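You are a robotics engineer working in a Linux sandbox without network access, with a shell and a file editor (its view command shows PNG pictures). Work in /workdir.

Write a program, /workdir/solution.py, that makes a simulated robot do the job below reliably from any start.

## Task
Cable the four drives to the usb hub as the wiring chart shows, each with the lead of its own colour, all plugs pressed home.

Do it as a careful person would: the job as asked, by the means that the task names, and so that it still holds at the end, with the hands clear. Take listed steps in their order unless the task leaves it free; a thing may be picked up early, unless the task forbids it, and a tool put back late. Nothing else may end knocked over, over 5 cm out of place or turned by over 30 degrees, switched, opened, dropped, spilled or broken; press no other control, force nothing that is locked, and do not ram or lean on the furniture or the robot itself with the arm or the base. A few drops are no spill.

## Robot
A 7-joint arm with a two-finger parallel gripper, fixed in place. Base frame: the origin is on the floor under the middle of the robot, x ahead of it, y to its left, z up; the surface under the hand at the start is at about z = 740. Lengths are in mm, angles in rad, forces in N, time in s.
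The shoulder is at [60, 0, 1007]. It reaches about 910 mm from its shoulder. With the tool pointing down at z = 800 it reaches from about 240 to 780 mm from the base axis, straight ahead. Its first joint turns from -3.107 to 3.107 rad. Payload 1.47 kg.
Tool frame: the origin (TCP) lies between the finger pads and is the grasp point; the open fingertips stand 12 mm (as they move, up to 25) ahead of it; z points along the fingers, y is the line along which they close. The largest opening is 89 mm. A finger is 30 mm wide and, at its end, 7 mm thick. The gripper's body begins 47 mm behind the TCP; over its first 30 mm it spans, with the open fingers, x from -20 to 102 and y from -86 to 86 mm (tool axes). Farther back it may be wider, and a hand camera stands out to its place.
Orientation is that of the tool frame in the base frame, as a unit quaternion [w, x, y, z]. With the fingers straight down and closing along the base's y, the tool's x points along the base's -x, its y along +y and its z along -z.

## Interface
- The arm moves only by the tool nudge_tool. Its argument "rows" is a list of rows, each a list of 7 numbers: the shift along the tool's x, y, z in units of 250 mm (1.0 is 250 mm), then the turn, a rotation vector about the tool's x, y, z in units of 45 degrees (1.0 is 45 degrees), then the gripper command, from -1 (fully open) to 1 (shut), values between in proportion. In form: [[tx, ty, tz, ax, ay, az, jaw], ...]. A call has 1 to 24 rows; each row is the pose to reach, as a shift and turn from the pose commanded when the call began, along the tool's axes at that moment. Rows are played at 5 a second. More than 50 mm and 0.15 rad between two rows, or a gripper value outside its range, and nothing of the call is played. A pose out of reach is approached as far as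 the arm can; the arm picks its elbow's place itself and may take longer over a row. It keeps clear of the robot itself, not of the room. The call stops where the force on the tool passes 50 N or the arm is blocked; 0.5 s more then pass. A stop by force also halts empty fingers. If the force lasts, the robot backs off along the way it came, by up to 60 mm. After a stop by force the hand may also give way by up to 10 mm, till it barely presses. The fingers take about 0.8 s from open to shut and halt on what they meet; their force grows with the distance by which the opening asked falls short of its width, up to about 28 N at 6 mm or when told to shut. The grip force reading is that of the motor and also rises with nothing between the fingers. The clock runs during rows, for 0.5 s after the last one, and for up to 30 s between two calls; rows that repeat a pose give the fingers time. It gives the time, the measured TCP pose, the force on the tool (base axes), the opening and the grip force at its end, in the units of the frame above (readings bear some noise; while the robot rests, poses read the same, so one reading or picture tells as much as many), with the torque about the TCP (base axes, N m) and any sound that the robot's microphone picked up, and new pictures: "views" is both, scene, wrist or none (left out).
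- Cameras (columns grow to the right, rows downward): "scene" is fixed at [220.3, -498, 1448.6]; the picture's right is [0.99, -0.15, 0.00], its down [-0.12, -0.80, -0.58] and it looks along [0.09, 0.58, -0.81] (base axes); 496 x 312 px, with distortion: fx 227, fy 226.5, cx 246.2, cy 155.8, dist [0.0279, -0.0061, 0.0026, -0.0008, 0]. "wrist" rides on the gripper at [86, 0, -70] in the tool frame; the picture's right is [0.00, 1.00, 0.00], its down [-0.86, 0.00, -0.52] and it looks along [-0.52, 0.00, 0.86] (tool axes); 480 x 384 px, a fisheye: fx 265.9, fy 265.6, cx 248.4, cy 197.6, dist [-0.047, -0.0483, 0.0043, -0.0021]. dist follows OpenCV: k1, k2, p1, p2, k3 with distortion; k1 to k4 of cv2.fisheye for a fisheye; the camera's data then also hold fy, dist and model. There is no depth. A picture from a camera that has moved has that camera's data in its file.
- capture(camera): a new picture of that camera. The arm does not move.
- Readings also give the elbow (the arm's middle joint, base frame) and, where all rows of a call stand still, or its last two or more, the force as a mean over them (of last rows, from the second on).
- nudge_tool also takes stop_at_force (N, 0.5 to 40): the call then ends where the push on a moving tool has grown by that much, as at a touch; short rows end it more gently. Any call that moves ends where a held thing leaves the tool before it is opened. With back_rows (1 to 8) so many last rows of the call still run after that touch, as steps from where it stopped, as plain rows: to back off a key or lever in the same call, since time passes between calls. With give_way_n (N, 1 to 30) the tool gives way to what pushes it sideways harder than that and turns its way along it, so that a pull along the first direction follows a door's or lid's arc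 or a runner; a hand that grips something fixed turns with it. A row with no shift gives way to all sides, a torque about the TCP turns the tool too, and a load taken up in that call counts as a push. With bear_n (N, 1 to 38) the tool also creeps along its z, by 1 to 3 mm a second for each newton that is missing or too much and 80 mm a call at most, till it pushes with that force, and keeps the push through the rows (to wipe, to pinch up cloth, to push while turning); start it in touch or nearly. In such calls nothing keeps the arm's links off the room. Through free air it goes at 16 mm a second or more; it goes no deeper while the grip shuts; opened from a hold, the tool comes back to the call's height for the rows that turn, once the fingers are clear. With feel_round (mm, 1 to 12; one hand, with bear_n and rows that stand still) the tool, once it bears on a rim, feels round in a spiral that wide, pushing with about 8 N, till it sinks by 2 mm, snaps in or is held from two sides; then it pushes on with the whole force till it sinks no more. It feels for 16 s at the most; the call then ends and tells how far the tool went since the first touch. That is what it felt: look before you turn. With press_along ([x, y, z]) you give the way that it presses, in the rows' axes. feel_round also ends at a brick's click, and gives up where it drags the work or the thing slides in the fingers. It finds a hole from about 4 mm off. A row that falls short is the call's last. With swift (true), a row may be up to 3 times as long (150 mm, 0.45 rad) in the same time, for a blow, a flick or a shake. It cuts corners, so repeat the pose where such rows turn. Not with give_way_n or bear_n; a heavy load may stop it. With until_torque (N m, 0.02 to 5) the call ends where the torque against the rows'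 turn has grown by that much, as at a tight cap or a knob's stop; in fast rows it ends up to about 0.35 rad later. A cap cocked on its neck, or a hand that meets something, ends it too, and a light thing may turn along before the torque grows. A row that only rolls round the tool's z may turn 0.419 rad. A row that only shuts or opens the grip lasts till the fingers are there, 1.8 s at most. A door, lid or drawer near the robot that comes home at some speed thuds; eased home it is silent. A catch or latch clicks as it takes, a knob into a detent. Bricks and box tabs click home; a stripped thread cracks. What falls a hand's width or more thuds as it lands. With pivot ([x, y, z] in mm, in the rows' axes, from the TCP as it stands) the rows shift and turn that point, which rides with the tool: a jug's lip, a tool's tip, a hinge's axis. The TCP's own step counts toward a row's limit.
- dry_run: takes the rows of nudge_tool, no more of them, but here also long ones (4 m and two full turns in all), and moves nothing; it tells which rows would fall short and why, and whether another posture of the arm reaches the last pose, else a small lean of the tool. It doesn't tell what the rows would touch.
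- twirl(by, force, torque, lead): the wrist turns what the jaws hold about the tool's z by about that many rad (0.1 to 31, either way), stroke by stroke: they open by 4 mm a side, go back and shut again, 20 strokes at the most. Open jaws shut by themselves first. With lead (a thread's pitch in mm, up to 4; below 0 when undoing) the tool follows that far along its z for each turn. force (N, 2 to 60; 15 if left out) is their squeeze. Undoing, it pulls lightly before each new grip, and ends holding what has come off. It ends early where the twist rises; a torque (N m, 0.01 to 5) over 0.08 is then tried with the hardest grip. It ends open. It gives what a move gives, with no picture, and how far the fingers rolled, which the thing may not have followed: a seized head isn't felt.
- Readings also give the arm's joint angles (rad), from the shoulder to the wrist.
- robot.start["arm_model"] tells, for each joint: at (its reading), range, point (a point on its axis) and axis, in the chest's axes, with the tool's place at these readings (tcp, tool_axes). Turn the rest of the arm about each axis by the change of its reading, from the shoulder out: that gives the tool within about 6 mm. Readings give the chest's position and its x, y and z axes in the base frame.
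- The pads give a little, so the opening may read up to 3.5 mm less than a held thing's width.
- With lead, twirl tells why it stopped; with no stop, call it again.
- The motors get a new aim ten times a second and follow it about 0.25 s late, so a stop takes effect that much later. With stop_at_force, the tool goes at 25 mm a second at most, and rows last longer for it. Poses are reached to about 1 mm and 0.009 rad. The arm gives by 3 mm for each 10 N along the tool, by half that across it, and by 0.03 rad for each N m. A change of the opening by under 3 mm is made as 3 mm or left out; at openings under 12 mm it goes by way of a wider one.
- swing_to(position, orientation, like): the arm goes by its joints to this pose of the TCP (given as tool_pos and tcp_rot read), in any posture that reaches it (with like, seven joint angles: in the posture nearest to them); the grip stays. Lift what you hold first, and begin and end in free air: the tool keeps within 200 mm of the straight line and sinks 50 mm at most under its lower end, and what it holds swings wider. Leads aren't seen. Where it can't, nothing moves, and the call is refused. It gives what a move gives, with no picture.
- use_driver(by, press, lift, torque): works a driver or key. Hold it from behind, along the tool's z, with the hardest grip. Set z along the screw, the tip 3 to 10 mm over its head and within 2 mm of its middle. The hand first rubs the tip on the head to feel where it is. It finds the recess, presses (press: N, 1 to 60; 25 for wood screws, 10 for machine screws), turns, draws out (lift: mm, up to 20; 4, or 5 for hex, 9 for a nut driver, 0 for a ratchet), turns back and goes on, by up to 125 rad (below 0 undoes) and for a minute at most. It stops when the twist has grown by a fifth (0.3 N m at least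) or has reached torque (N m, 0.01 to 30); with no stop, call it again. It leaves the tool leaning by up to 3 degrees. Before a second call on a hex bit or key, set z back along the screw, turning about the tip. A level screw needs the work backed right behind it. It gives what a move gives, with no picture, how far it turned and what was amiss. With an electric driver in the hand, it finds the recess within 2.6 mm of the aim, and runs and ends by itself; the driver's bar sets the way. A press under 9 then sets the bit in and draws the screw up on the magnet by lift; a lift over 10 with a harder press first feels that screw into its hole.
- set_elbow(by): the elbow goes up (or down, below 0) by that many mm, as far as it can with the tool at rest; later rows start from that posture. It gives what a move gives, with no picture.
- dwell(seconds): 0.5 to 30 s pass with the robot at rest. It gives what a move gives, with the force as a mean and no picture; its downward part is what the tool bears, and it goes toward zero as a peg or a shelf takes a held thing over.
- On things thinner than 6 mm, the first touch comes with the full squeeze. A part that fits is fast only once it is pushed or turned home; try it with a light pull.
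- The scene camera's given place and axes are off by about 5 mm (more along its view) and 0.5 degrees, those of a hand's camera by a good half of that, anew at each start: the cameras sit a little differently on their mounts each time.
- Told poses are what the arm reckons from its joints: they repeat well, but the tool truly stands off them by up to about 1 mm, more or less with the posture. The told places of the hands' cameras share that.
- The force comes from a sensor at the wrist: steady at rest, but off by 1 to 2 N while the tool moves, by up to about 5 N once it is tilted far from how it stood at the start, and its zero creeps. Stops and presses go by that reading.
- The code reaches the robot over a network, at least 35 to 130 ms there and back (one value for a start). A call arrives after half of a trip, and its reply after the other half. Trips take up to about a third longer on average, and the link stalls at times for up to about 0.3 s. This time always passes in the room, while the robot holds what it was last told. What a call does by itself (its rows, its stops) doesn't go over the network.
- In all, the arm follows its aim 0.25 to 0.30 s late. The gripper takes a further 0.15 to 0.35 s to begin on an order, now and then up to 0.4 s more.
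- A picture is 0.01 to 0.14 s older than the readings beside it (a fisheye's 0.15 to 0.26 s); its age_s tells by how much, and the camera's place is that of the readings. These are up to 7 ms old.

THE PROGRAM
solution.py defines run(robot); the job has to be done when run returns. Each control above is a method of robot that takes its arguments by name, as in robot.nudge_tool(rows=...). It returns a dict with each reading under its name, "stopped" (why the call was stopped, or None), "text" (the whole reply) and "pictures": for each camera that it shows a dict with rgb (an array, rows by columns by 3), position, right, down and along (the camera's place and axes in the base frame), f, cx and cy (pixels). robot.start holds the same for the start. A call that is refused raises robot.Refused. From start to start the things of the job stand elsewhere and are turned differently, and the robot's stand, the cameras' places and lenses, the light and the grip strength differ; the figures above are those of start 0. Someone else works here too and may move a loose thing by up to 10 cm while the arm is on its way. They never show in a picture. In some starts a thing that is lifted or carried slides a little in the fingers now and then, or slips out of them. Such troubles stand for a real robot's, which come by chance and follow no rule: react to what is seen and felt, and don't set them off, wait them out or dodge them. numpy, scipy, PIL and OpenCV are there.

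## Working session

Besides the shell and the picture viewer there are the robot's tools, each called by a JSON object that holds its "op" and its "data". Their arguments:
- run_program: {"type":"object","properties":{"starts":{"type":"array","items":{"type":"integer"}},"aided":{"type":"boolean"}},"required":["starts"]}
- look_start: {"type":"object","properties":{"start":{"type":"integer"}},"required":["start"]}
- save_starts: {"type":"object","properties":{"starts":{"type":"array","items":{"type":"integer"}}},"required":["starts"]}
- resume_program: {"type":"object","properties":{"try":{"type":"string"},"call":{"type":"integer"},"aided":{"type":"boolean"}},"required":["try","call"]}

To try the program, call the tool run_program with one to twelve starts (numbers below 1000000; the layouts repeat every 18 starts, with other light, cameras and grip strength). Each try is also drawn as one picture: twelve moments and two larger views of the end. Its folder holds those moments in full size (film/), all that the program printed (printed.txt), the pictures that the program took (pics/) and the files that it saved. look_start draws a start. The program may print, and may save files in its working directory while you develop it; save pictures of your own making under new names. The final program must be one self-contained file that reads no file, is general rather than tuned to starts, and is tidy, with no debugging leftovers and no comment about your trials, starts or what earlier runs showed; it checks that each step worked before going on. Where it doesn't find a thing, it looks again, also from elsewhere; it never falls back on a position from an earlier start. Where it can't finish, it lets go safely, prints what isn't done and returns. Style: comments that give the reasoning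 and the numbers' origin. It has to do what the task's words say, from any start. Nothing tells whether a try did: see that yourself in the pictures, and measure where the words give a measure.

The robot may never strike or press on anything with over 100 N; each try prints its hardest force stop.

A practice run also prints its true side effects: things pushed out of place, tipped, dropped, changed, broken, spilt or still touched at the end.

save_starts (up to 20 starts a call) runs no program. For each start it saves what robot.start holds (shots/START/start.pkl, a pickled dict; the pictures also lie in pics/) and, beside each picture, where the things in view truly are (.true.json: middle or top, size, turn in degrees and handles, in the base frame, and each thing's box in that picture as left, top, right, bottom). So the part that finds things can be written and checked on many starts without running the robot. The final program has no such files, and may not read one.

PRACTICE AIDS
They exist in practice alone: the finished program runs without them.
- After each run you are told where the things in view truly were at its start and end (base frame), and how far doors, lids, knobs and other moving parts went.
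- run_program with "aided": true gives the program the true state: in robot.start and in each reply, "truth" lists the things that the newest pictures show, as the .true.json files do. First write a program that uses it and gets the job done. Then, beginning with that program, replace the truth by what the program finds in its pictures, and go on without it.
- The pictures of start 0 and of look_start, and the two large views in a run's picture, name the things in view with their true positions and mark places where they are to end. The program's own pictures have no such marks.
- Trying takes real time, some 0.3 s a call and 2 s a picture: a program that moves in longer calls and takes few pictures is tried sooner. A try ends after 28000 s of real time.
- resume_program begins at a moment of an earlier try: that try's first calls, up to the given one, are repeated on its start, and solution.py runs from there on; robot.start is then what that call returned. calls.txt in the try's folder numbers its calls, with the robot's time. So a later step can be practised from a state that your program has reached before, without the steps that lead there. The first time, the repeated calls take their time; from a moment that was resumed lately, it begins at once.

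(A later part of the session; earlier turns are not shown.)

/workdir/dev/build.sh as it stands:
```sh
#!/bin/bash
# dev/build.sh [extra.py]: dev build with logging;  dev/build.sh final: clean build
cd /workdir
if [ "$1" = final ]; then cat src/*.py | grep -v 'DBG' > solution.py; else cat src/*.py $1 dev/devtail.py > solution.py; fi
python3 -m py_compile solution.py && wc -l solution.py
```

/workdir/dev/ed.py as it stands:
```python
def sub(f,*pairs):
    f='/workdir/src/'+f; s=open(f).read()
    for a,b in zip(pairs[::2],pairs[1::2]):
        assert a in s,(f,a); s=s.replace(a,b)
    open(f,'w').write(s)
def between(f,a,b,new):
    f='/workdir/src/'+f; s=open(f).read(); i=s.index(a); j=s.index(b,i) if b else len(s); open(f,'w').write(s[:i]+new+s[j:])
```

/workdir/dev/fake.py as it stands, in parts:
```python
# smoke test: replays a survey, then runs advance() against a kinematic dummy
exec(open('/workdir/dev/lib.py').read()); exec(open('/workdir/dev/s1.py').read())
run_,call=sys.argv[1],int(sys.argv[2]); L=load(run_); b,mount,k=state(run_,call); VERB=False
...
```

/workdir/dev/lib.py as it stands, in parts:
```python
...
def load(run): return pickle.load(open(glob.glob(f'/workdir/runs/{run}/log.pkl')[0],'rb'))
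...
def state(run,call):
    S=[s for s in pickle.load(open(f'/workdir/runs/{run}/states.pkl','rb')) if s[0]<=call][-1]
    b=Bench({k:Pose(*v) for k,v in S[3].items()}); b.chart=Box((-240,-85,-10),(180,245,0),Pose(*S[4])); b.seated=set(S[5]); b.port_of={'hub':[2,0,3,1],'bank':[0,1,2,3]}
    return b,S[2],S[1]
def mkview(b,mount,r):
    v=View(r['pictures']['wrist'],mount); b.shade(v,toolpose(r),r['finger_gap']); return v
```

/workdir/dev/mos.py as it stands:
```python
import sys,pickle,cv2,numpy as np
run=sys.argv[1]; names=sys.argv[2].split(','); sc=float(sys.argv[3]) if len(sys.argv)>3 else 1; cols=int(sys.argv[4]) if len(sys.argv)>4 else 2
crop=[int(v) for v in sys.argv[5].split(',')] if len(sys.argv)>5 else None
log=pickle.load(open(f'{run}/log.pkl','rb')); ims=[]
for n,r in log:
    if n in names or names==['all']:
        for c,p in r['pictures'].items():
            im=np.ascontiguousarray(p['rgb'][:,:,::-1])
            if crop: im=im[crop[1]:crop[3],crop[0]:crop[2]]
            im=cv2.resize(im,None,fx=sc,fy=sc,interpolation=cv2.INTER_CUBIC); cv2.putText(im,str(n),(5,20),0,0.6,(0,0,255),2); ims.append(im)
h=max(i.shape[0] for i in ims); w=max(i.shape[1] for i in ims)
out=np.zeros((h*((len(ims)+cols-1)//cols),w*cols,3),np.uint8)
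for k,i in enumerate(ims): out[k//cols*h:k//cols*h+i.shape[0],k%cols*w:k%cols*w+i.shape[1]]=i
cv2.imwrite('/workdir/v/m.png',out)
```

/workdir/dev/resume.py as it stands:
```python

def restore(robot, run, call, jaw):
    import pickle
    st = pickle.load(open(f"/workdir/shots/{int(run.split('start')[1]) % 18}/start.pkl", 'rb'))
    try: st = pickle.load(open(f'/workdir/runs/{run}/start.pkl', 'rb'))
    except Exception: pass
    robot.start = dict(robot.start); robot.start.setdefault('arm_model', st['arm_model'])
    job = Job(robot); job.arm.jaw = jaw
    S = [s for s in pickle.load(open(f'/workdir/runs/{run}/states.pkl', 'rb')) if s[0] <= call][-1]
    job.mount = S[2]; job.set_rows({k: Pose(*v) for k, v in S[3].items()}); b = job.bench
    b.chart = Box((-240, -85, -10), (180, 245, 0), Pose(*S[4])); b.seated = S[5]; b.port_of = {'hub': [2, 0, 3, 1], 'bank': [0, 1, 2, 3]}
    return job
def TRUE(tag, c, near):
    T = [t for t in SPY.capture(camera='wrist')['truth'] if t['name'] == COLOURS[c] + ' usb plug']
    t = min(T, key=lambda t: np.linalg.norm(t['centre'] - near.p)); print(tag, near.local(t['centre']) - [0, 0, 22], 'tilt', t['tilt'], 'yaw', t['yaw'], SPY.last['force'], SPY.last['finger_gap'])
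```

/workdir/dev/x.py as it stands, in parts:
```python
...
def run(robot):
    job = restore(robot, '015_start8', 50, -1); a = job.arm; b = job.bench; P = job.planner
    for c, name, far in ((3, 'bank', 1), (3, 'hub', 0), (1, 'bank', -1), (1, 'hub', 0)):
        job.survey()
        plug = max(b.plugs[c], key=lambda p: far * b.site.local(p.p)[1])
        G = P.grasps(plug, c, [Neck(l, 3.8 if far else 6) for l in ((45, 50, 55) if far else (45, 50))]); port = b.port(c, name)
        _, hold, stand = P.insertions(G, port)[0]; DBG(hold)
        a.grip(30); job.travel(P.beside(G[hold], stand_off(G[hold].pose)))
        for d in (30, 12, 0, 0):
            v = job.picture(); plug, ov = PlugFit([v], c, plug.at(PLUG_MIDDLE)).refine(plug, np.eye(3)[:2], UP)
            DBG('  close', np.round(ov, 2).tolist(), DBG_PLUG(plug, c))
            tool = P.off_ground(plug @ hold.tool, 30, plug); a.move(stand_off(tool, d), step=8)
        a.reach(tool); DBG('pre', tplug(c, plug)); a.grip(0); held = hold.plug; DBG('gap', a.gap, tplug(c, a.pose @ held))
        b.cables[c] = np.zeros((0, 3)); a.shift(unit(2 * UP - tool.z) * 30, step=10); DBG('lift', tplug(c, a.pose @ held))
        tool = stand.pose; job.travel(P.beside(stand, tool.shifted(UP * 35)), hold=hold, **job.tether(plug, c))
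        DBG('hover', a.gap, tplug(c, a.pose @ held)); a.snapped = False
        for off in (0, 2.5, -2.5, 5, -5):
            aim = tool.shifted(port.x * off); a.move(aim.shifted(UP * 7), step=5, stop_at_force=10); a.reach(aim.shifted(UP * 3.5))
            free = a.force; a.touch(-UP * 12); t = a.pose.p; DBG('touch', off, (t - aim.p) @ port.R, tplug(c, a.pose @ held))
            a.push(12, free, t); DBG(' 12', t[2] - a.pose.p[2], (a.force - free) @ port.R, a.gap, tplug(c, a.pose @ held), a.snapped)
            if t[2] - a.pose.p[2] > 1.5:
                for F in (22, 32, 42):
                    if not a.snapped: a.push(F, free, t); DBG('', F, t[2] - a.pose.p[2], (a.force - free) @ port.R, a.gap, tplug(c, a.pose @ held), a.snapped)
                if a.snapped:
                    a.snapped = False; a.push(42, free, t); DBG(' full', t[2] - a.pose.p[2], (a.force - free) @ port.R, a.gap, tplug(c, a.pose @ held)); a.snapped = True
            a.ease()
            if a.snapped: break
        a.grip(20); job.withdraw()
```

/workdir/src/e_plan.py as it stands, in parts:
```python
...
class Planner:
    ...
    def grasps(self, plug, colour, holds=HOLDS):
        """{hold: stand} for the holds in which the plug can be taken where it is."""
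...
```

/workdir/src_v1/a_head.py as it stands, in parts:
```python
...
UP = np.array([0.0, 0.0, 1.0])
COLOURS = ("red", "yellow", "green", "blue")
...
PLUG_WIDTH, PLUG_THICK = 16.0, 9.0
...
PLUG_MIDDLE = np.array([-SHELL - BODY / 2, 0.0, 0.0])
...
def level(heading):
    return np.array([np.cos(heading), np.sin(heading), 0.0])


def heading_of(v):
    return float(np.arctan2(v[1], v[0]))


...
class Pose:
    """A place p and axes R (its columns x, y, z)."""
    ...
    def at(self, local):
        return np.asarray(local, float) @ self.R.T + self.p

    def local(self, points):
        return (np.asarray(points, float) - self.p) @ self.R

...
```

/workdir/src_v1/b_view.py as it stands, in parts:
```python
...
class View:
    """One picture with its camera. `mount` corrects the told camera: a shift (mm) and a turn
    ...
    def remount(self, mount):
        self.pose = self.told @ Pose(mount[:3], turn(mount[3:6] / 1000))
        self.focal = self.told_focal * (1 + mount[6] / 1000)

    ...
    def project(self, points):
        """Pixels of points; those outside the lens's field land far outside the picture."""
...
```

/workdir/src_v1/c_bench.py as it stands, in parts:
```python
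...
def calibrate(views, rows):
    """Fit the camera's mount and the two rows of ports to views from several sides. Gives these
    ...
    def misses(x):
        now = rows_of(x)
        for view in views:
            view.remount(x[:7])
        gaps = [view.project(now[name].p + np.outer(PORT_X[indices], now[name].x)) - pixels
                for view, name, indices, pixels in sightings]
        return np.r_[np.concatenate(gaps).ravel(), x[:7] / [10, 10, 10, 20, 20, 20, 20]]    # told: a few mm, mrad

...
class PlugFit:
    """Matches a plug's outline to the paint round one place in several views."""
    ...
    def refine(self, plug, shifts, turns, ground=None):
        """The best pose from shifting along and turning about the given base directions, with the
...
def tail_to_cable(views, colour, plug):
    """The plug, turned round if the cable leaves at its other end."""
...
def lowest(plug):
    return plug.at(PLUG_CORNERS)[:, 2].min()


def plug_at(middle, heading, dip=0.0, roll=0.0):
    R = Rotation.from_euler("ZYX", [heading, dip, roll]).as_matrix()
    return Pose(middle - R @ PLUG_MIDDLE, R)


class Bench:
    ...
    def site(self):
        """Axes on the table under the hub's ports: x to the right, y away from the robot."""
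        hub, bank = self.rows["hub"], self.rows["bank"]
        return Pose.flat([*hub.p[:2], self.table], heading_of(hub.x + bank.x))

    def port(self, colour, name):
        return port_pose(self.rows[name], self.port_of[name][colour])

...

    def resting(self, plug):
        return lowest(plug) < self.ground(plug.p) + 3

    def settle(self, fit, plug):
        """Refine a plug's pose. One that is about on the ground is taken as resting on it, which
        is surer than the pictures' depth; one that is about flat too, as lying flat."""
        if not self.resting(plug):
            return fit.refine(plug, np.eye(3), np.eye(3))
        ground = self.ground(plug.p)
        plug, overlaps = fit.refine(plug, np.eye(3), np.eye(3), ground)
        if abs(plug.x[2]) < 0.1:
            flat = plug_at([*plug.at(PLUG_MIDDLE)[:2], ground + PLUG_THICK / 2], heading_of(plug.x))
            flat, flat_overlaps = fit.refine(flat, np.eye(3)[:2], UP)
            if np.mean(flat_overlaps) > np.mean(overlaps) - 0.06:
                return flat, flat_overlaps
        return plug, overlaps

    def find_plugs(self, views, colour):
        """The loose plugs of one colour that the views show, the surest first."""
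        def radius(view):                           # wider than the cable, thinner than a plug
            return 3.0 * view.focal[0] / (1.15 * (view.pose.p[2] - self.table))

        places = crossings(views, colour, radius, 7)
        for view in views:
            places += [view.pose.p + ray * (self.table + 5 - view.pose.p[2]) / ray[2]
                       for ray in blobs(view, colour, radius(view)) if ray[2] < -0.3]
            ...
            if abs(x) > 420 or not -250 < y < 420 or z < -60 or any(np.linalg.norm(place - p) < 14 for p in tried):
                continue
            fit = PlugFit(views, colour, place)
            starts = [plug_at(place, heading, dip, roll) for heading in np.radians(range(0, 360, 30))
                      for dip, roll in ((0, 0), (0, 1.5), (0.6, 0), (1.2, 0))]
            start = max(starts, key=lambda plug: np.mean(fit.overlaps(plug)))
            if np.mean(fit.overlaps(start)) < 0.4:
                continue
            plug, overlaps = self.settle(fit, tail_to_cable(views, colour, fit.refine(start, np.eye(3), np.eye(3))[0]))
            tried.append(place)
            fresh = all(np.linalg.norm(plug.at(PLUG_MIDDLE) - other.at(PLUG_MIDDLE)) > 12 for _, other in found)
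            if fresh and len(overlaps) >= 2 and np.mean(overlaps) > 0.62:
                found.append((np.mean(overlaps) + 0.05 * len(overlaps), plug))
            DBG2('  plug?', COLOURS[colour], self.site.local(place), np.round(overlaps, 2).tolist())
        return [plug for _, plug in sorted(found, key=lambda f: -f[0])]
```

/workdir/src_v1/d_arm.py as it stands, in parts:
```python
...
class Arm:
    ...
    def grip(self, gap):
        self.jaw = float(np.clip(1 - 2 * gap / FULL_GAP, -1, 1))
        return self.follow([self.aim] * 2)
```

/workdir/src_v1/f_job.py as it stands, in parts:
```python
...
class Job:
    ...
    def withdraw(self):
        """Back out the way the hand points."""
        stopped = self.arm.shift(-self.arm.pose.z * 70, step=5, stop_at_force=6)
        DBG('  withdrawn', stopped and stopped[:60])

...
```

```bash
cd /workdir && grep -vE " row | route|^\[[0-9]+\]     [rg] " runs/017*/dbg.txt | cut -c1-150
```

```text
[15] SURVEY t 73.2 hub [299.4 440.6 788.3] -45.5 bank [405.5 542.7 830.3] []
[15]     y [-183.  226.    4.] h79 err[ 0.1 -2.3  0.8] tdip0 dip-0 roll0 | [-246.  -77.    4.] h-102 err[-1.5 -0.7  0.8] tdip0 dip-0 roll0
[15]     b [182. -71.   4.] h-101 err[-0.5 -1.2  0.8] tdip0 dip-0 roll0 | [247. 231.   4.] h76 err[-1.5 -1.6  0.8] tdip0 dip-0 roll0
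[15] N55
[20]   close [0.92] err[0.2 0.3 0.8] tdip0 dip-0 roll0
[22]   close [0.92] err[-1.7 -0.8  0.8] tdip0 dip-0 roll0
[24]   close [0.92] err[-2.7  0.8  0.8] tdip0 dip-0 roll0
[26]   close [0.91] err[-0.3  0.3  0.8] tdip0 dip-0 roll0
[29] pre c[ 0.3 -0.3 -0.8] tilt90 yaw1
[31] gap 5.9 c[ 0.1  0.7 -0.3] tilt90 yaw2
[33] lift c[-0.2  0.3 -0.3] tilt90 yaw0
[39] hover 5.9 c[ 1.1 -0.  -0.3] tilt0 yaw2
[44] touch 0 [-0.3  0.5 -0.2] c[ 0.1 -0.2  0.2] tilt2 yaw3
[48]  12 2.1000000000000227 [ 0.1 -0.1 11.7] 5.9 c[ 0.2  0.6 -0.6] tilt2 yaw3 False
[52]  22 4.899999999999977 [ 0.4  0.3 21.8] 5.9 c[-0.5  0.9  0.4] tilt4 yaw1 False
[55]  32 11.100000000000023 [-0.4 -0.6 24.7] 5.9 c[-1.7  0.1 -0.6] tilt0 yaw0 True
[59]  full 11.300000000000068 [-3.2 -8.2 42.6] 5.9 c[-1.8  0.2 -0.6] tilt0 yaw1
[62]   withdrawn None
[79] SURVEY t 143.4 hub [299.  441.8 788.3] -45.2 bank [405.  543.7 830.3] []
[79]     y [-183.  226.    4.] h79 err[-0.3 -0.7  0.8] tdip0 dip-0 roll0 | [-246.  -78.    4.] h-102 err[-1.1 -1.5  0.8] tdip0 dip-0 roll0
[79]     b [165.  -6.  15.] h-89 err[-1.2 -0.3  0.7] tdip37 dip36 roll2
[79] Traceback (most recent call last):
  File "solution.py", line 1438, in run
    try: _run(SPY)
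         ~~~~^^^^^
  File "solution.py", line 1380, in run
    _, hold, stand = P.insertions(G, port)[0]; DBG(hold)
                     ~~~~~~~~~~~~~~~~~~~~~^^^
IndexError: list index out of range
```

```bash
cd /workdir && python3 - <<'E'
s=open('dev/x.py').read()
s=s.replace("        G = P.grasps(","        if plug.z[2] < 0: plug = Pose(plug.p, plug.R * [1, -1, -1])\n        G = P.grasps(")
s=s.replace("a.grip(20); job.withdraw()","a.grip(20); job.withdraw(); b.seated.add((c, name))")
open('dev/x.py','w').write(s)
E
cat dev/resume.py dev/x.py > /tmp/x.py; dev/build.sh /tmp/x.py
```

```text
1442 solution.py
```

{"op": "resume_program", "data": {"try": "015_start8", "call": 48, "aided": true}}

```text
start 8: the program ran to its end; ended at 217 s after 140 calls; force stops 0; side effects: none; picture: runs/018_start8/film.png
truly, at the start (base frame, mm): red usb lead middle [444.0, 393.0, 743.0]; red usb plug middle [320.0, 299.0, 744.0], turned -48.0 degrees; red usb plug middle [551.0, 505.0, 744.0], turned -48.0 degrees; yellow usb lead middle [191.0, 653.0, 743.0]; yellow usb plug middle [68.0, 557.0, 744.0], turned -57.0 degrees; yellow usb plug middle [327.0, 728.0, 744.0], turned -57.0 degrees; green usb lead middle [252.0, 609.0, 743.0]; green usb plug middle [152.0, 489.0, 744.0], turned -45.0 degrees; green usb plug middle [369.0, 710.0, 744.0], turned -45.0 degrees; blue usb lead middle [511.0, 331.0, 743.0]; blue usb plug middle [374.0, 257.0, 744.0], turned -57.0 degrees; blue usb plug middle [634.0, 426.0, 744.0], turned -57.0 degrees; usb hub middle [299.0, 441.0, 764.0], turned -45.0 degrees; drive bank middle [405.0, 544.0, 785.0], turned -45.0 degrees; power pack middle [615.0, 332.0, 753.0], turned 49.0 degrees; brown card box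 left front ear middle [549.0, 157.0, 741.0], turned to -0.0 degrees (shut 90.0, open 0.0)
truly, at the end (base frame, mm): red usb lead middle [444.0, 393.0, 743.0]; red usb plug middle [320.0, 299.0, 744.0], turned -48.0 degrees; red usb plug middle [551.0, 505.0, 744.0], turned -48.0 degrees; yellow usb lead middle [191.0, 653.0, 743.0]; yellow usb plug middle [68.0, 557.0, 744.0], turned -57.0 degrees; yellow usb plug middle [327.0, 728.0, 744.0], turned -57.0 degrees; green usb lead middle [252.0, 609.0, 743.0]; green usb plug middle [152.0, 489.0, 744.0], turned -45.0 degrees; green usb plug middle [369.0, 710.0, 744.0], turned -45.0 degrees; blue usb lead middle [368.0, 442.0, 879.0]; blue usb plug middle [282.0, 453.0, 801.0], turned 43.0 degrees; blue usb plug middle [427.0, 477.0, 843.0], turned 45.0 degrees; drive bank middle [405.0, 544.0, 785.0], turned -45.0 degrees; power pack middle [615.0, 332.0, 753.0], turned 49.0 degrees; usb hub middle [299.0, 441.0, 764.0], turned -45.0 degrees; brown card box left side middle [618.0, 227.0, 741.0], turned to 0.0 degrees (shut 90.0, open 0.0)
truly, parts that move: brown card box left front ear turns from 90 (shut) to 0 (open) degrees: -0 at the start, -0 to -0 on the way, -0 at the end; brown card box left side turns from 90 (shut) to 0 (open) degrees: 0 at the start, 0 to 0 on the way, 0 at the end; brown card box left back ear turns from 90 (shut) to 0 (open) degrees: 0 at the start, 0 to 0 on the way, 0 at the end; brown card box left lid wing turns from 90 (shut) to 0 (open) degrees: 0 at the start, 0 to 0 on the way, 0 at the end
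CRASH
real 206 cpu 18
```

```bash
cd /workdir && grep -vE " row | route|^\[[0-9]+\]     [rg] " runs/018*/dbg.txt | cut -c1-150 | tail -n +12
```

```text
[39] hover 5.9 c[0.6 0.2 0. ] tilt0 yaw0
[43] touch 0 [ 0.2  0.5 -0.7] c[-0.4 -0.2  0.7] tilt2 yaw0
[47]  12 2.300000000000068 [-0.1 -1.  11.6] 5.9 c[-0.6 -0.1 -0. ] tilt2 yaw0 False
[52]  22 4.5 [ 0.8 -0.3 21.4] 5.9 c[-0.6  0.5  1.1] tilt4 yaw1 False
[55]  32 10.200000000000045 [-0.3 -1.  24.9] 5.9 c[-1.3  0.4 -0.1] tilt0 yaw0 True
[59]  full 10.5 [-2.5 -5.4 42.2] 5.9 c[-1.5  0.7  0. ] tilt0 yaw0
[62]   withdrawn None
[80] SURVEY t 147.1 hub [299.1 441.2 788.3] -45.3 bank [404.9 543.  830.3] ['bb']
[80]     y [-183.  225.    4.] h78 err[-1.  -1.6  0.8] tdip0 dip-0 roll0 | [-245.  -77.    4.] h-102 err[-1.2 -0.6  0.8] tdip0 dip-0 roll0
[80]     b [164.  -7.  14.] h-88 err[-0.4 -0.   0.5] tdip36 dip34 roll-3
[80] N50
[85]   close [0.91] err[-0.5 -0.1  0.4] tdip36 dip34 roll-3
[87]   close [0.92] err[-0.6  0.2  0.4] tdip36 dip34 roll-3
[89]   close [0.93] err[-0.2  0.4  0.7] tdip36 dip34 roll-3
[91]   close [0.93] err[-0.5  0.6  0.5] tdip36 dip34 roll-3
[94] pre c[ 1.1 -0.6 -1.3] tilt56 yaw-2
[96] gap 5.9 c[ 0.4  0.  -1.7] tilt56 yaw-3
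[98] lift c[ 0.6 -0.3 -2.2] tilt56 yaw-3
[102] hover 5.9 c[ 0.4 -0.7 -1.7] tilt2 yaw-5
[108] touch 0 [ 0.5  0.9 -0.8] c[ 0.6 -0.9 -0.5] tilt3 yaw-9
[111]  12 1.6000000000000227 [-0.6 -0.5 12.1] 5.9 c[ 0.1 -2.1 -0.5] tilt5 yaw-10 False
[114]  22 1.8000000000000682 [-2.2 -0.1 23.3] 5.9 c[ 0.1 -1.8 -0.1] tilt6 yaw-9 False
[117]  32 11.400000000000091 [ 1.5 -3.5 22.9] 5.9 c[-2.5 -0.2 -1.7] tilt0 yaw-1 True
[120]  full 11.800000000000068 [  6.3 -13.   42.8] 5.9 c[-2.7 -0.5 -1.7] tilt0 yaw-1
[123]   withdrawn None
[140] SURVEY t 216.8 hub [299.1 441.7 788.3] -45.0 bank [404.9 543.5 830.3] ['bb', 'bh']
[140]     y [-182.  226.    4.] h77 err[-0.5 -0.8  0.8] tdip0 dip-0 roll0 | [-245.  -77.    4.] h-102 err[-1.1 -0.7  0.8] tdip0 dip-0 roll0
[140] Traceback (most recent call last):
  File "solution.py", line 1439, in run
    try: _run(SPY)
         ~~~~^^^^^
  File "solution.py", line 1381, in run
    _, hold, stand = P.insertions(G, port)[0]; DBG(hold)
                     ~~~~~~~~~~~~~~~~~~~~~^^^
IndexError: list index out of range
```

```bash
cd /workdir && python3 - <<'E'
import pickle,glob,numpy as np
for run in sorted(glob.glob('runs/01[125]_start*')):
    L=pickle.load(open(run+'/log.pkl','rb')); last={}; out=[]
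    for n,r in L:
        for t in r.get('truth',[]):
            if 'plug' in t['name'] or 'card' in t['name']: continue
            c=np.array(t['centre'])
            if t['name'] in last and np.linalg.norm(c-last[t['name']])>12 and (c[2]<746 and last[t['name']][2]<746 or 'lead' not in t['name']): out.append((n,t['name'][:12],(c-last[t['name']]).tolist()))
            last[t['name']]=c
    print(run[5:],out)
E
tail -4 runs/015_start0/dbg.txt | cut -c1-200; grep -A1 TROUBLE runs/015_start11/dbg.txt | cut -c1-300; awk '$1>=40 && $1<=47' runs/015_start11/trace.txt | cut -c1-200; python3 dev/mos.py runs/015_start0 $(python3 -c "
import pickle;print(','.join([n for n,r in pickle.load(open('/workdir/runs/015_start0/log.pkl','rb'))][:3]))") 1 3
```

```text
011_start1 []
011_start11 []
011_start17 []
012_start17 []
012_start4 []
015_start0 []
015_start1 []
015_start11 []
015_start2 []
015_start3 []
015_start5 []
015_start6 []
015_start8 []
  File "solution.py", line 414, in read_chart
    raise Trouble(f"the chart's {COLOURS[colour]} line was not seen")
<run_path>.Trouble: the chart's blue line was not seen

[45] TROUBLE it found no way there; nothing moved
[48]   withdrawn None
[48] TROUBLE it found no way there; nothing moved
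[51]   withdrawn None
[51] TROUBLE it found no way there; nothing moved
[54]   withdrawn None
[55] TROUBLE it found no way there; nothing moved
[58]   withdrawn None
[58] TROUBLE it found no way there; nothing moved
[61]   withdrawn None
[61] TROUBLE it found no way there; nothing moved
[64]   withdrawn None
[64] TROUBLE it found no way there; nothing moved
[67]   withdrawn None
[68] TROUBLE it found no way there; nothing moved
[71]   withdrawn None
[71] TROUBLE it found no way there; nothing moved
[74]   withdrawn None
[76] TROUBLE it found no way there; nothing moved
[79]   withdrawn None
[79] TROUBLE it found no way there; nothing moved
[82]   withdrawn None
[82] TROUBLE it found no way there; nothing moved
[85]   withdrawn None
[87] TROUBLE it found no way there; nothing moved
[90]   withdrawn None
[90] TROUBLE it found no way there; nothing moved
[93]   withdrawn None
40 swing t=49.0 p=[473.5, 238.9, 990.7] F=[0.0, 0.0, 0.1] T=[0.0, 0.0, -0.01] gap=88.3 q=[0.6, -0.1, -0.0, 2.2, -0.2, 0.9, 0.7]  
41 swing t=50.1 p=[452.7, 158.0, 1030.9] F=[0.0, -0.1, 0.2] T=[-0.01, 0.0, -0.01] gap=88.3 q=[0.4, -0.4, 0.0, 2.3, -0.1, 1.0, 0.5]  
43 swing t=51.6 p=[491.6, -2.2, 950.2] F=[0.0, -0.4, 0.3] T=[0.04, -0.02, 0.02] gap=88.3 q=[0.0, -0.3, -0.0, 2.5, -0.0, 0.7, 0.0]  
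45 swing t=53.3 p=[412.1, -42.9, 943.5] F=[-0.1, -0.2, 0.1] T=[0.02, 0.0, 0.01] gap=88.3 q=[-0.2, -0.6, -0.0, 2.7, 0.2, 0.8, -0.6]  
47 nudge t=55.1 p=[412.4, -42.7, 943.8] F=[-0.1, -0.1, 0.1] T=[0.02, -0.01, 0.0] gap=28.1 q=[-0.2, -0.6, -0.0, 2.7, 0.2, 0.8, -0.6]  
```

View /workdir/v/m.png

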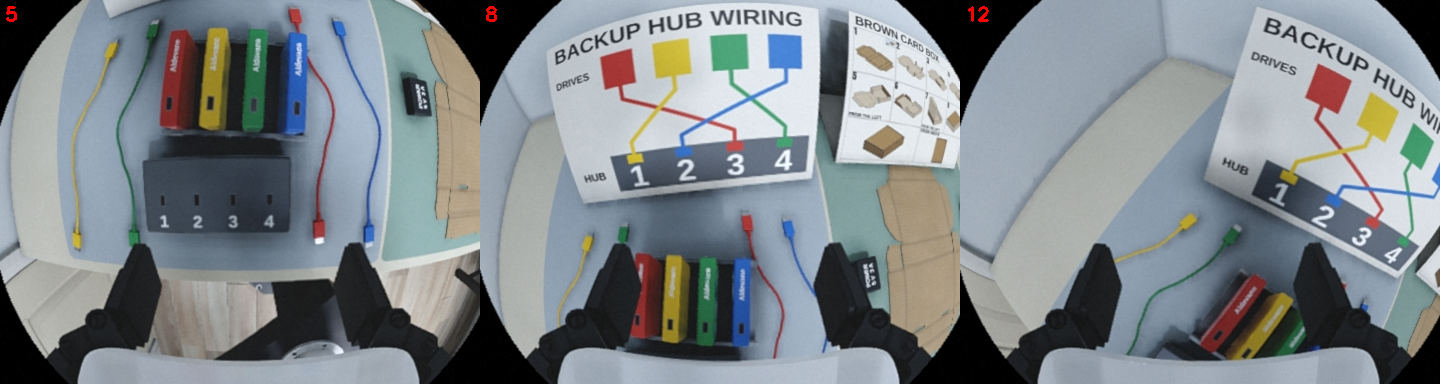

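```bash
cd /workdir && awk '$1>=161 && $1<=170' runs/015_start2/trace.txt | sed -E 's/ T=\[[^]]*\]//' | cut -c1-190; grep -n -B1 -A1 "refus\|no way" runs/015_start11/calls.txt | head -8 | cut -c1-330;  sed -n 165,168p runs/015_start2/calls.txt | cut -c1-300; python3 - <<'E'
import pickle,glob,re,numpy as np
print(pickle.load(open('/workdir/runs/015_start2/start.pkl','rb'))['arm_model'])
Q=np.array([eval(m) for f in glob.glob('/workdir/runs/01[1258]*/trace.txt') for m in re.findall(r'q=(\[[^]]*\])',open(f).read())]); print(Q.min(0),Q.max(0))
E
```

```text
161 swing t=211.5 p=[263.8, 276.8, 850.4] F=[0.3, 0.2, 0.4] gap=16.1 q=[1.3, 0.2, -0.2, 2.2, -0.4, 1.4, 1.9]  
162 swing t=215.8 p=[182.2, 395.2, 870.7] F=[0.7, 0.1, 1.0] gap=16.4 q=[1.7, 0.4, -0.1, 1.9, -0.5, 1.5, -0.4]  
163 swing t=216.8 p=[158.8, 423.5, 861.1] F=[4.5, -0.5, 1.8] gap=16.4 q=[1.7, 0.5, -0.1, 1.8, -0.5, 1.5, -0.6]  
165 nudge t=218.9 p=[160.3, 424.5, 833.7] F=[6.5, -0.6, 3.7] gap=16.4 q=[1.7, 0.6, -0.1, 1.8, -0.5, 1.5, -0.5]  
166 nudge t=219.8 p=[160.6, 423.6, 830.3] F=[7.0, -0.4, 4.1] gap=16.4 q=[1.7, 0.6, -0.1, 1.8, -0.5, 1.5, -0.5]  
167 nudge t=220.7 p=[159.2, 424.2, 829.4] F=[8.0, -0.6, 4.3] gap=16.4 q=[1.7, 0.6, -0.1, 1.8, -0.5, 1.5, -0.5]  
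168 nudge t=221.5 p=[157.8, 424.4, 828.9] F=[8.4, -0.6, 4.4] gap=16.4 q=[1.7, 0.6, -0.1, 1.8, -0.5, 1.5, -0.5]  
169 nudge t=223.4 p=[160.3, 424.7, 826.0] F=[4.3, -0.3, 2.8] gap=16.4 q=[1.7, 0.6, -0.1, 1.8, -0.5, 1.5, -0.5]  stopped in row 6: the force on the tool changed by as much as was aske
170 nudge t=224.7 p=[160.3, 425.7, 825.1] F=[4.2, -2.4, 13.0] gap=16.1 q=[1.7, 0.6, -0.1, 1.8, -0.5, 1.5, -0.5]  
165 218.9 s nudge_tool
166 219.8 s nudge_tool
167 220.7 s nudge_tool
168 221.5 s nudge_tool
{'at': [1.69419, -0.39183, 0.00908, 2.33874, 0.00367, 1.19503, -1.44112], 'range': [[-3.05433, 3.05433], [-2.02458, 2.05949], [-3.05433, 3.05433], [-0.05236, 3.15905], [-3.05433, 3.05433], [-1.65806, 3.10669], [-3.05433, 3.05433]], 'point': [[60.0, 0.0, 0.0], [60.0, 0.0, 0.0], [73.8, -111.1, 270.8], [67.3, -63.0, 290.8], [21.9, 281.1, 237.2], [21.9, 281.1, 237.2], [12.0, 356.4, 140.1]], 'axis': [[0.0, 0.0, 1.0], [-0.9924, -0.1232, 0.0], [0.047, -0.379, 0.9242], [-0.9913, -0.1314, -0.0034], [-0.121, 0.9222, -0.3672], [-0.9915, -0.1301, 0.0], [0.0, -0.0002, -1.0]], 'slides': [False, False, False, False, False, False, False], 'tcp': [12.0, 356.4, -9.7], 'tool_axes': [[-1.0, -0.0007, 0.0], [-0.0007, 1.0, -0.0002], [0.0, -0.0002, -1.0]]}
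[-1.1 -1.  -0.7  0.3 -1.6 -1.1 -2.8] [1.8 1.3 1.2 2.8 0.9 2.2 2.9]
```

```bash
cd /workdir && grep -E "^\[(143|159|160)\]" runs/015_start2/dbg.txt | grep -v row | cut -c1-200; python3 dev/mos.py runs/015_start2 141,149,160,164 1 4
```

```text
[143] SURVEY t 187.9 hub [193.8 396.5 788.1] -42.2 bank [290.9 503.4 830.1] ['bb']
[143]     r [116. -76.   4.] h-93 err[-0.2  0.9  0.6] tdip0 dip-0 roll0 | [133. 234.   4.] h86 err[-0.6 -0.7  0.6] tdip0 dip-0 roll0
[143]     y [-244.  232.    4.] h96 err[-2.6  1.1  0.6] tdip0 dip-0 roll0 | [-216.  -76.    4.] h-85 err[ 1.4 -0.1  0.6] tdip0 dip-0 roll0
[143]     g [-111.  261.    4.] h88 err[-1.7  0.8  0.6] tdip0 dip-0 roll0 | [-124.  -48.    4.] h-93 err[0.2 0.6 0.6] tdip0 dip-0 roll0
[143]     b [183. -32.   4.] h-44 err[0.3 0.2 0.6] tdip0 dip-0 roll0
[143] choices [(-3.2, 'bh', -47, H(40,ahead,0)), (0.9, 'yb', -98, H(40,ahead,0)), (1.3, 'yb', 254, H(40,ahead,0)), (1.5, 'yh', -98, H(40,ahead,0)), (2.0, 'yh', 254, H(40,ahead,0))]
[160]   route [[133.0, -34.0, 111.0], [-8.0, -4.0, 131.0]] [ 5 19] 26 [84.]
```

View /workdir/v/m.png

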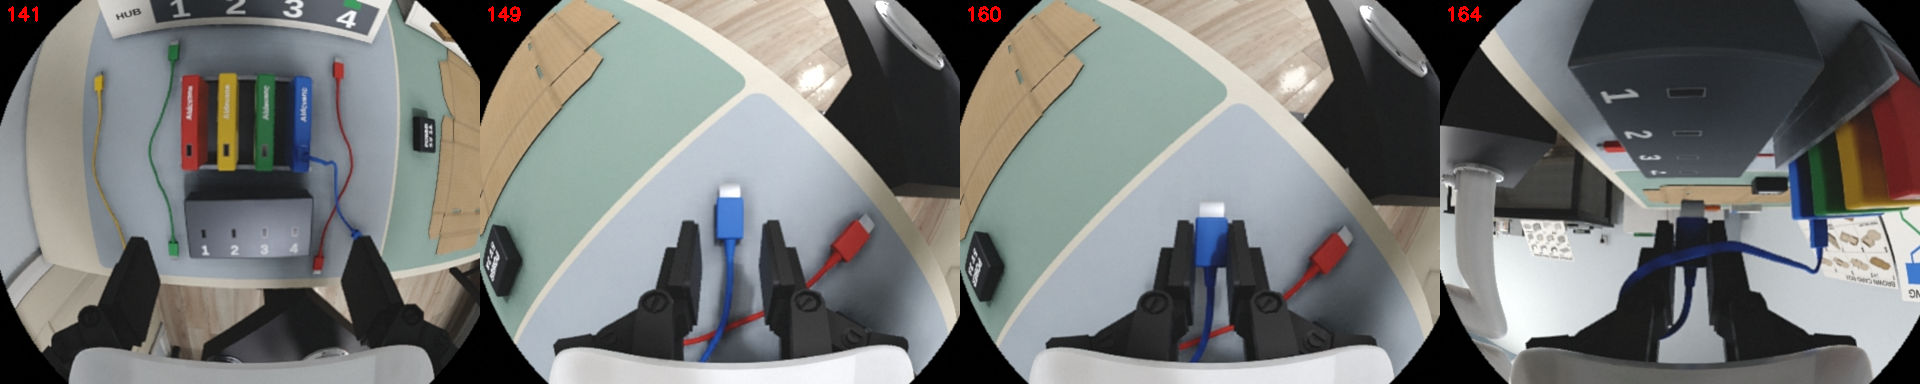

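```bash
cd /workdir && cat > dev/ev.py <<'E'
# detection statistics over stored surveys:  ev.py 'glob' [every]
exec(open('/workdir/dev/lib.py').read())
from multiprocessing import Pool
def one(a):
    run,call=a; L=load(run); b,mount,k=state(run,call); R=[r for n,r in L[k-6:k]]
    views=[mkview(b,mount,r) for r in R]; out=[]
    for c in range(4):
        T={tuple(t['centre']):t for r in R for t in r['truth'] if t['name']==COLOURS[c]+' usb plug'}; U=[]
        for t in T.values():
            if all(np.linalg.norm(np.subtract(t['centre'],u['centre']))>6 for u in U) and all(np.linalg.norm(b.port(cc,n).p+[0,0,13]-t['centre'])>8 for cc,n in b.seated): U.append(t)
        P=b.find_plugs(views,c)
        for t in U:
            m=[p for p in P if np.linalg.norm(p.at([-22,0,0])-t['centre'])<14]
            if not m: out.append(('miss',run,call,COLOURS[c],b.site.local(t['centre']).round(),t['tilt']))
            else:
                p=m[0]; P.remove(p); e=p.at([-22,0,0])-t['centre']; d=np.degrees(np.arcsin(-p.x[2]))-(90-t['tilt'])
                out.append(('ok' if abs(e[2])<3.5 and abs(d)<6 else 'off',run,call,COLOURS[c],e,round(d),t['tilt']))
        out+=[('false',run,call,COLOURS[c],b.site.local(p.p).round()) for p in P]
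    return out
jobs=[(f.split('/')[-2],s[0]) for f in sorted(glob.glob(f'/workdir/runs/{sys.argv[1]}/states.pkl')) for s in pickle.load(open(f,'rb'))][::int(sys.argv[2]) if len(sys.argv)>2 else 1]
res=sum(Pool(2).map(one,jobs),[])
for r in res:
    if r[0]!='ok': print(*r)
ok=[r for r in res if r[0]=='ok']; print(len(jobs),'surveys',len(ok),'of',len(res),'sd',np.std([r[4] for r in ok],axis=0),'dip errs',[r[5] for r in ok if r[6]<85])
E
python3 - <<'E'
exec(open('/workdir/dev/ed.py').read())
between('src/c_bench.py','    def resting(self, plug):','    def find_plugs','''    def resting(self, plug):
        return lowest(plug) < self.ground(plug.p) + 1

    def settle(self, fit, plug):
        """Refine a plug's pose. The pictures' depth is unsure, so the plug is taken as resting on
        the ground, and further as lying flat, unless that fits them clearly worse."""
        best = fit.refine(plug, np.eye(3), np.eye(3))
        enough, ground = np.mean(best[1]) - 0.07, self.ground(best[0].p)
        if lowest(best[0]) < ground + 12:
            resting = fit.refine(best[0], np.eye(3), np.eye(3), ground)
            flat = plug_at([*resting[0].at(PLUG_MIDDLE)[:2], ground + PLUG_THICK / 2], heading_of(resting[0].x))
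            simpler = [resting] + ([fit.refine(flat, np.eye(3)[:2], UP)] if resting[0].x[2] > -0.15 else [])
            for choice in simpler:
                if np.mean(choice[1]) > enough or lowest(best[0]) < ground - 1:
                    best = choice
        return best

''')
sub('src/c_bench.py','''            plug, overlaps = self.settle(fit, tail_to_cable(views, colour, fit.refine(start, np.eye(3), np.eye(3))[0]))''','''            plug, overlaps = self.settle(fit, tail_to_cable(views, colour, fit.refine(start, np.eye(3), np.eye(3))[0]))''')
E
cat dev/ed.py; export OMP_NUM_THREADS=1; time python3 dev/ev.py '01[258]_*'
```

```text
def sub(f,*pairs):
    f='/workdir/src/'+f; s=open(f).read()
    for a,b in zip(pairs[::2],pairs[1::2]):
        assert a in s,(f,a); s=s.replace(a,b)
    open(f,'w').write(s)
def between(f,a,b,new):
    f='/workdir/src/'+f; s=open(f).read(); i=s.index(a); j=s.index(b,i) if b else len(s); open(f,'w').write(s[:i]+new+s[j:])
off 012_start17 127 yellow [-0.1 -3.1 11. ] -28 90
false 012_start17 263 red [-56. 175.  95.]
off 012_start17 263 yellow [ 0.7 -0.9  4.6] -6 90
off 012_start17 333 green [1.8 4.3 6. ] 17 90
false 012_start17 392 red [-58. 176.  94.]
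miss 012_start4 449 yellow [-25. 130. 101.] 76
miss 012_start4 472 yellow [-25. 129. 101.] 76
miss 012_start4 494 yellow [-25. 130. 101.] 76
off 015_start1 47 blue [ 1.9 -0.   4.8] -20 90
miss 015_start1 166 yellow [-172.  213.    3.] 90
off 015_start3 45 red [-0.   0.5  6.2] -3 90
miss 015_start3 45 green [-86. -83.   3.] 90
off 015_start3 45 blue [-0.4  0.3  6.9] 3 90
off 015_start3 98 red [0.2 0.6 6.5] -3 90
miss 015_start3 98 green [-86. -83.   3.] 90
off 015_start3 98 blue [-0.2  0.7  6.2] -4 61
off 015_start3 127 red [-0.   0.6  5.5] -3 90
off 015_start3 127 red [-0.9 -2.4  5.9] -2 90
off 015_start3 127 blue [-0.1  0.8  5.7] -6 75
off 015_start3 153 red [0.3 0.5 6.1] -3 90
off 015_start3 153 yellow [-0.7  0.1  3.5] -6 90
miss 015_start3 153 green [-85. -83.   3.] 90
off 015_start3 153 blue [0.1 1.1 5.7] -6 74
off 015_start6 225 yellow [ 1.9  0.  -0.9] -8 72
miss 015_start8 361 yellow [  3. 144.  33.] 32
52 surveys 332 of 357 sd [1.  1.6 0.5] dip errs [-4, -5, -2, -2, -1, 0, -1, 0, 0, -5, -3, -4, -5, -2, -2, -2, -1, -2, -4, -1, -2, -4, -1, -4, -2]Traceback (most recent call last):
  File "<stdin>", line 2, in <module>
  File "<string>", line 7, in between
FileNotFoundError: [Errno 2] No such file or directory: '/workdir/src/src/c_bench.py'

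real	1m34.753s
user	2m58.613s
sys	0m1.617s
```

```bash
cd /workdir && python3 - <<'E'
exec(open('/workdir/dev/ed.py').read())
between('c_bench.py','    def resting(self, plug):','    def find_plugs','''    def resting(self, plug):
        return lowest(plug) < self.ground(plug.p) + 1

    def settle(self, fit, plug):
        """Refine a plug's pose. The pictures' depth is unsure, so the plug is taken as resting on
        the ground, and further as lying flat, unless that fits them clearly worse."""
        best = fit.refine(plug, np.eye(3), np.eye(3))
        enough, ground = np.mean(best[1]) - 0.07, self.ground(best[0].p)
        if lowest(best[0]) < ground + 12:
            resting = fit.refine(best[0], np.eye(3), np.eye(3), ground)
            flat = plug_at([*resting[0].at(PLUG_MIDDLE)[:2], ground + PLUG_THICK / 2], heading_of(resting[0].x))
            simpler = [resting] + ([fit.refine(flat, np.eye(3)[:2], UP)] if resting[0].x[2] > -0.15 else [])
            for choice in simpler:
                if np.mean(choice[1]) > enough or lowest(best[0]) < ground - 1:
                    best = choice
        return best

''')
E
cat > dev/t9.py <<'E'
exec(open('/workdir/dev/lib.py').read())
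for run,call in (('015_start3',45),('015_start1',47),('015_start2',47),('015_start5',46),('015_start8',48),('012_start17',60)):
    L=load(run); b,mount,k=state(run,call); obs=[]
    for n,r in L[:k]:
        v=mkview(b,mount,r); o=[]
        for t in r['truth']:
            if 'plug' in t['name']:
                c=COLOURS.index(t['name'].split()[0]); h=np.radians(t['yaw']+90); cen=np.array([*t['centre'][:2],744.5])
                if (level(h)@b.site.y>0)!=(b.site.local(cen)[1]>80): h+=np.pi
                p=plug_at(cen,h); F=PlugFit([v],c,cen)
                if F.windows:
                    q,ov=F.refine(p,np.eye(3)[:2],np.zeros((0,3)))
                    if ov[0]>0.8: px=v.project(q.at(PLUG_MIDDLE)); obs.append((v,cen,px)); o.append(f'{px.round().astype(int)}{px-v.project(cen)}')
        if run=='015_start3': print(n,*o)
    def res(x):
        for v,_,_ in obs: v.remount(np.r_[x,0][:7])
        return np.ravel([v.project(c)-p for v,c,p in obs])
    print(run,'mine',mount,res(mount).std().round(2),end=' ')
    for n in (6,7): f=least_squares(res,np.zeros(n)); print('fit',f.x,f.fun.std().round(2),end=' ')
    print()
E
python3 dev/t9.py
```

```text
2 [342  26][1.6 0.5] [116  45][ 0.3 -0.6] [151  34][ 0.5 -0.2] [374 237][0.5 2.1]
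7 [307 223][0.2 1.3] [109 246][-1.8  0.3] [364 219][0.2 1.3]
9 [383 220][0.6 1.4] [186 252][-1.4  1.6] [223 246][-0.8  2. ]
14 [165 328][-1.5  1.8] [122  69][-0.2  0.2] [378  43][1.1 0.5] [125  96][-0.  -0.7] [393  84][0.9 1.2] [174 356][-2.1  2.1]
17 [83 35][-0.5 -1.8] [429  54][-0.3 -3.5]
20 [356 202][1.3 1. ]
23 [330  15][1.  0.4]
33 [370 209][0.9 1.4] [338  33][1.1 0.4] [164 240][-0.4  0.8] [149  54][-0.  0.] [187 235][-1.2  0.9] [181  44][0.4 0.3]
36 [330 267][1.  0.8] [288  28][ 0.7 -0.2] [328  27][1.1 0.3]
38 [273 323][-0.   2.1] [243  98][-0.2  0.3] [294  90][0.5 0.6]
40 [357  57][2.5 0.9] [176 270][-0.1  1.3] [139  84][ 0.8 -0.1] [196 267][-0.5  1.4] [175  72][1.4 0.2]
42 [268 300][-0.   1.3] [250  58][ 1.  -0.4] [ 58 113][-0.5 -0.5] [338  61][ 1.2 -0.6]
45 [220 233][-0.7  0.9] [207   8][0.8 0.5] [ 48 247][-1.3  0. ] [263 229][-0.4  1.4] [278   5][0.3 0.4]
015_start3 mine [  1.7   0.2   4.4 -10.    1.3   5.4  -5.9] 1.01 fit [ 2.8  3.1  4.9  1.8 -2.1  1.2] 0.55 fit [ 2.8  3.1  5.3  1.7 -2.   1.2 -1.1] 0.55 
015_start1 mine [-2.8  0.  -3.2 -7.3  3.5 -5.4  0.5] 1.13 fit [-1.3  0.9 -3.1 -1.9 -5.   1.2] 0.69 fit [-1.3  0.7 -0.3 -2.5 -4.9  1.3 -6.6] 0.69 
015_start2 mine [-0.9  3.   1.   1.7  5.3  0.4 -2.7] 0.85 fit [-0.3  3.2  0.2  3.8  1.5  5.1] 0.64 fit [-0.3  3.   1.3  3.2  1.4  5.1 -2.5] 0.64 
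015_start5 mine [ 3.2  1.7  2.4 -3.6 -2.8 11.9  0.1] 1.07 fit [ 2.6  2.5  2.5 -0.7  1.5  2.7] 0.33 fit [ 2.6  2.5  2.6 -0.8  1.5  2.7 -0.2] 0.33 
015_start8 mine [ 1.1  1.5  0.  -5.2 -2.7  8.2  1.9] 1.11 fit [ 1.1  2.2  0.4 -3.6 -3.1 -0.5] 0.54 fit [ 1.1  2.2 -0.1 -3.5 -3.1 -0.5  1.1] 0.54 
012_start17 mine [ 0.5  0.4  5.6 -4.5 -4.2  1.1 -1.3] 1.08 fit [ 0.4  0.7  5.6 -4.8 -0.3 -7. ] 0.58 fit [ 0.4  0.9  4.1 -4.4 -0.2 -7.   3.5] 0.58 
```

```bash
cd /workdir && python3 - <<'E'
exec(open('/workdir/dev/ed.py').read())
s=open('/workdir/dev/t9.py').read()
s=s.replace("        if run=='015_start3': print(n,*o)\n","")
s=s[:s.index("    print(run,'mine'")]+'''    print(run,'mine',mount,res(mount).std().round(2),end=' ')
    f=least_squares(res,np.zeros(6)); print('fit',f.x,f.fun.std().round(2))
    V=[View(r['pictures']['wrist']) for n,r in L[:k]]
    for sel in ([0,3,4,5,6],[0]+list(range(3,13)),list(range(13))):
        m,rows,miss=calibrate([V[i] for i in sel],b.rows); print('    ',m,res(m).std().round(2),round(miss,2),rows['hub'].p-b.rows['hub'].p,round(1000*(heading_of(rows['hub'].x)-heading_of(b.rows['hub'].x))))
'''
open('/workdir/dev/t9.py','w').write(s)
sub('c_bench.py','[10, 10, 10, 20, 20, 20, 20]','[10, 10, 10, 20, 20, 20, 0.1]')
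E
python3 dev/t9.py
```

```text
015_start3 mine [  1.7   0.2   4.4 -10.    1.3   5.4  -5.9] 1.01 fit [ 2.8  3.1  4.9  1.8 -2.1  1.2] 0.55
     [ 1.8  0.3  3.3 -9.2  0.5  5.1 -0. ] 0.85 0.34 [-0.1  1.3  0. ] 6
     [ 2.9  1.5  3.9 -3.5 -4.1  2.3 -0. ] 0.67 0.22 [0.1 1.5 0. ] 6
     [ 2.9  1.7  4.  -2.5 -4.2  1.6 -0. ] 0.64 0.24 [0.1 1.5 0. ] 6
015_start1 mine [-2.8  0.  -3.2 -7.3  3.5 -5.4  0.5] 1.13 fit [-1.3  0.9 -3.1 -1.9 -5.   1.2] 0.69
     [-2.8  0.  -3.1 -7.3  3.5 -5.4  0. ] 1.12 0.47 [-0.2  1.5  0. ] 7
     [-0.5  1.  -4.1 -2.6 -7.2  0.8 -0. ] 0.75 0.43 [-0.8  1.6  0. ] -3
     [-0.2  0.9 -4.3 -2.9 -8.4  0.5 -0. ] 0.77 0.45 [-0.8  1.6  0. ] -3
015_start2 mine [-0.9  3.   1.   1.7  5.3  0.4 -2.7] 0.85 fit [-0.3  3.2  0.2  3.8  1.5  5.1] 0.64
     [-0.9  3.1  0.4  1.9  5.3  0.4 -0. ] 0.85 0.16 [-0.9  0.4  0. ] 1
     [ 0.2  3.2 -0.5  1.9 -0.7  3.9 -0. ] 0.73 0.26 [-1.2  0.5  0. ] -3
     [ 0.2  3.5 -0.2  3.1 -0.2  3.5 -0. ] 0.7 0.27 [-1.1  0.6  0. ] -3
015_start5 mine [ 3.2  1.7  2.4 -3.6 -2.8 11.9  0.1] 1.07 fit [ 2.6  2.5  2.5 -0.7  1.5  2.7] 0.33
     [ 3.2  1.7  2.5 -3.6 -2.8 12.   0. ] 1.07 0.21 [0.6 0.1 0. ] -1
     [ 2.8  2.1  2.8 -1.   0.7  1.6 -0. ] 0.35 0.13 [ 1.  -0.3  0. ] 10
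     [ 2.8  2.1  2.8 -1.3  0.7  1.4 -0. ] 0.36 0.13 [ 1.  -0.3  0. ] 10
015_start8 mine [ 1.1  1.5  0.  -5.2 -2.7  8.2  1.9] 1.11 fit [ 1.1  2.2  0.4 -3.6 -3.1 -0.5] 0.54
     [ 1.1  1.5  0.4 -5.2 -2.8  8.2  0. ] 1.11 0.32 [-0.3  0.1  0. ] 0
     [ 2.1  1.3 -0.  -6.4 -6.3  0.1 -0. ] 0.59 0.31 [-0.1 -0.2  0. ] 6
     [ 2.2  1.4  0.  -6.  -6.5  0.  -0. ] 0.59 0.32 [-0.1 -0.2  0. ] 6
012_start17 mine [ 0.5  0.4  5.6 -4.5 -4.2  1.1 -1.3] 1.08 fit [ 0.4  0.7  5.6 -4.8 -0.3 -7. ] 0.58
     [ 0.5  0.4  5.4 -4.3 -4.3  1.4 -0. ] 1.1 0.23 [-0.1 -0.5  0. ] -4
     [ 0.1  0.4  4.9 -5.1 -1.9 -5.6  0. ] 0.64 0.3 [ 0.2 -0.8  0. ] 4
     [ 0.1  0.5  5.  -5.  -1.7 -6.   0. ] 0.63 0.31 [ 0.2 -0.8  0. ] 4
```

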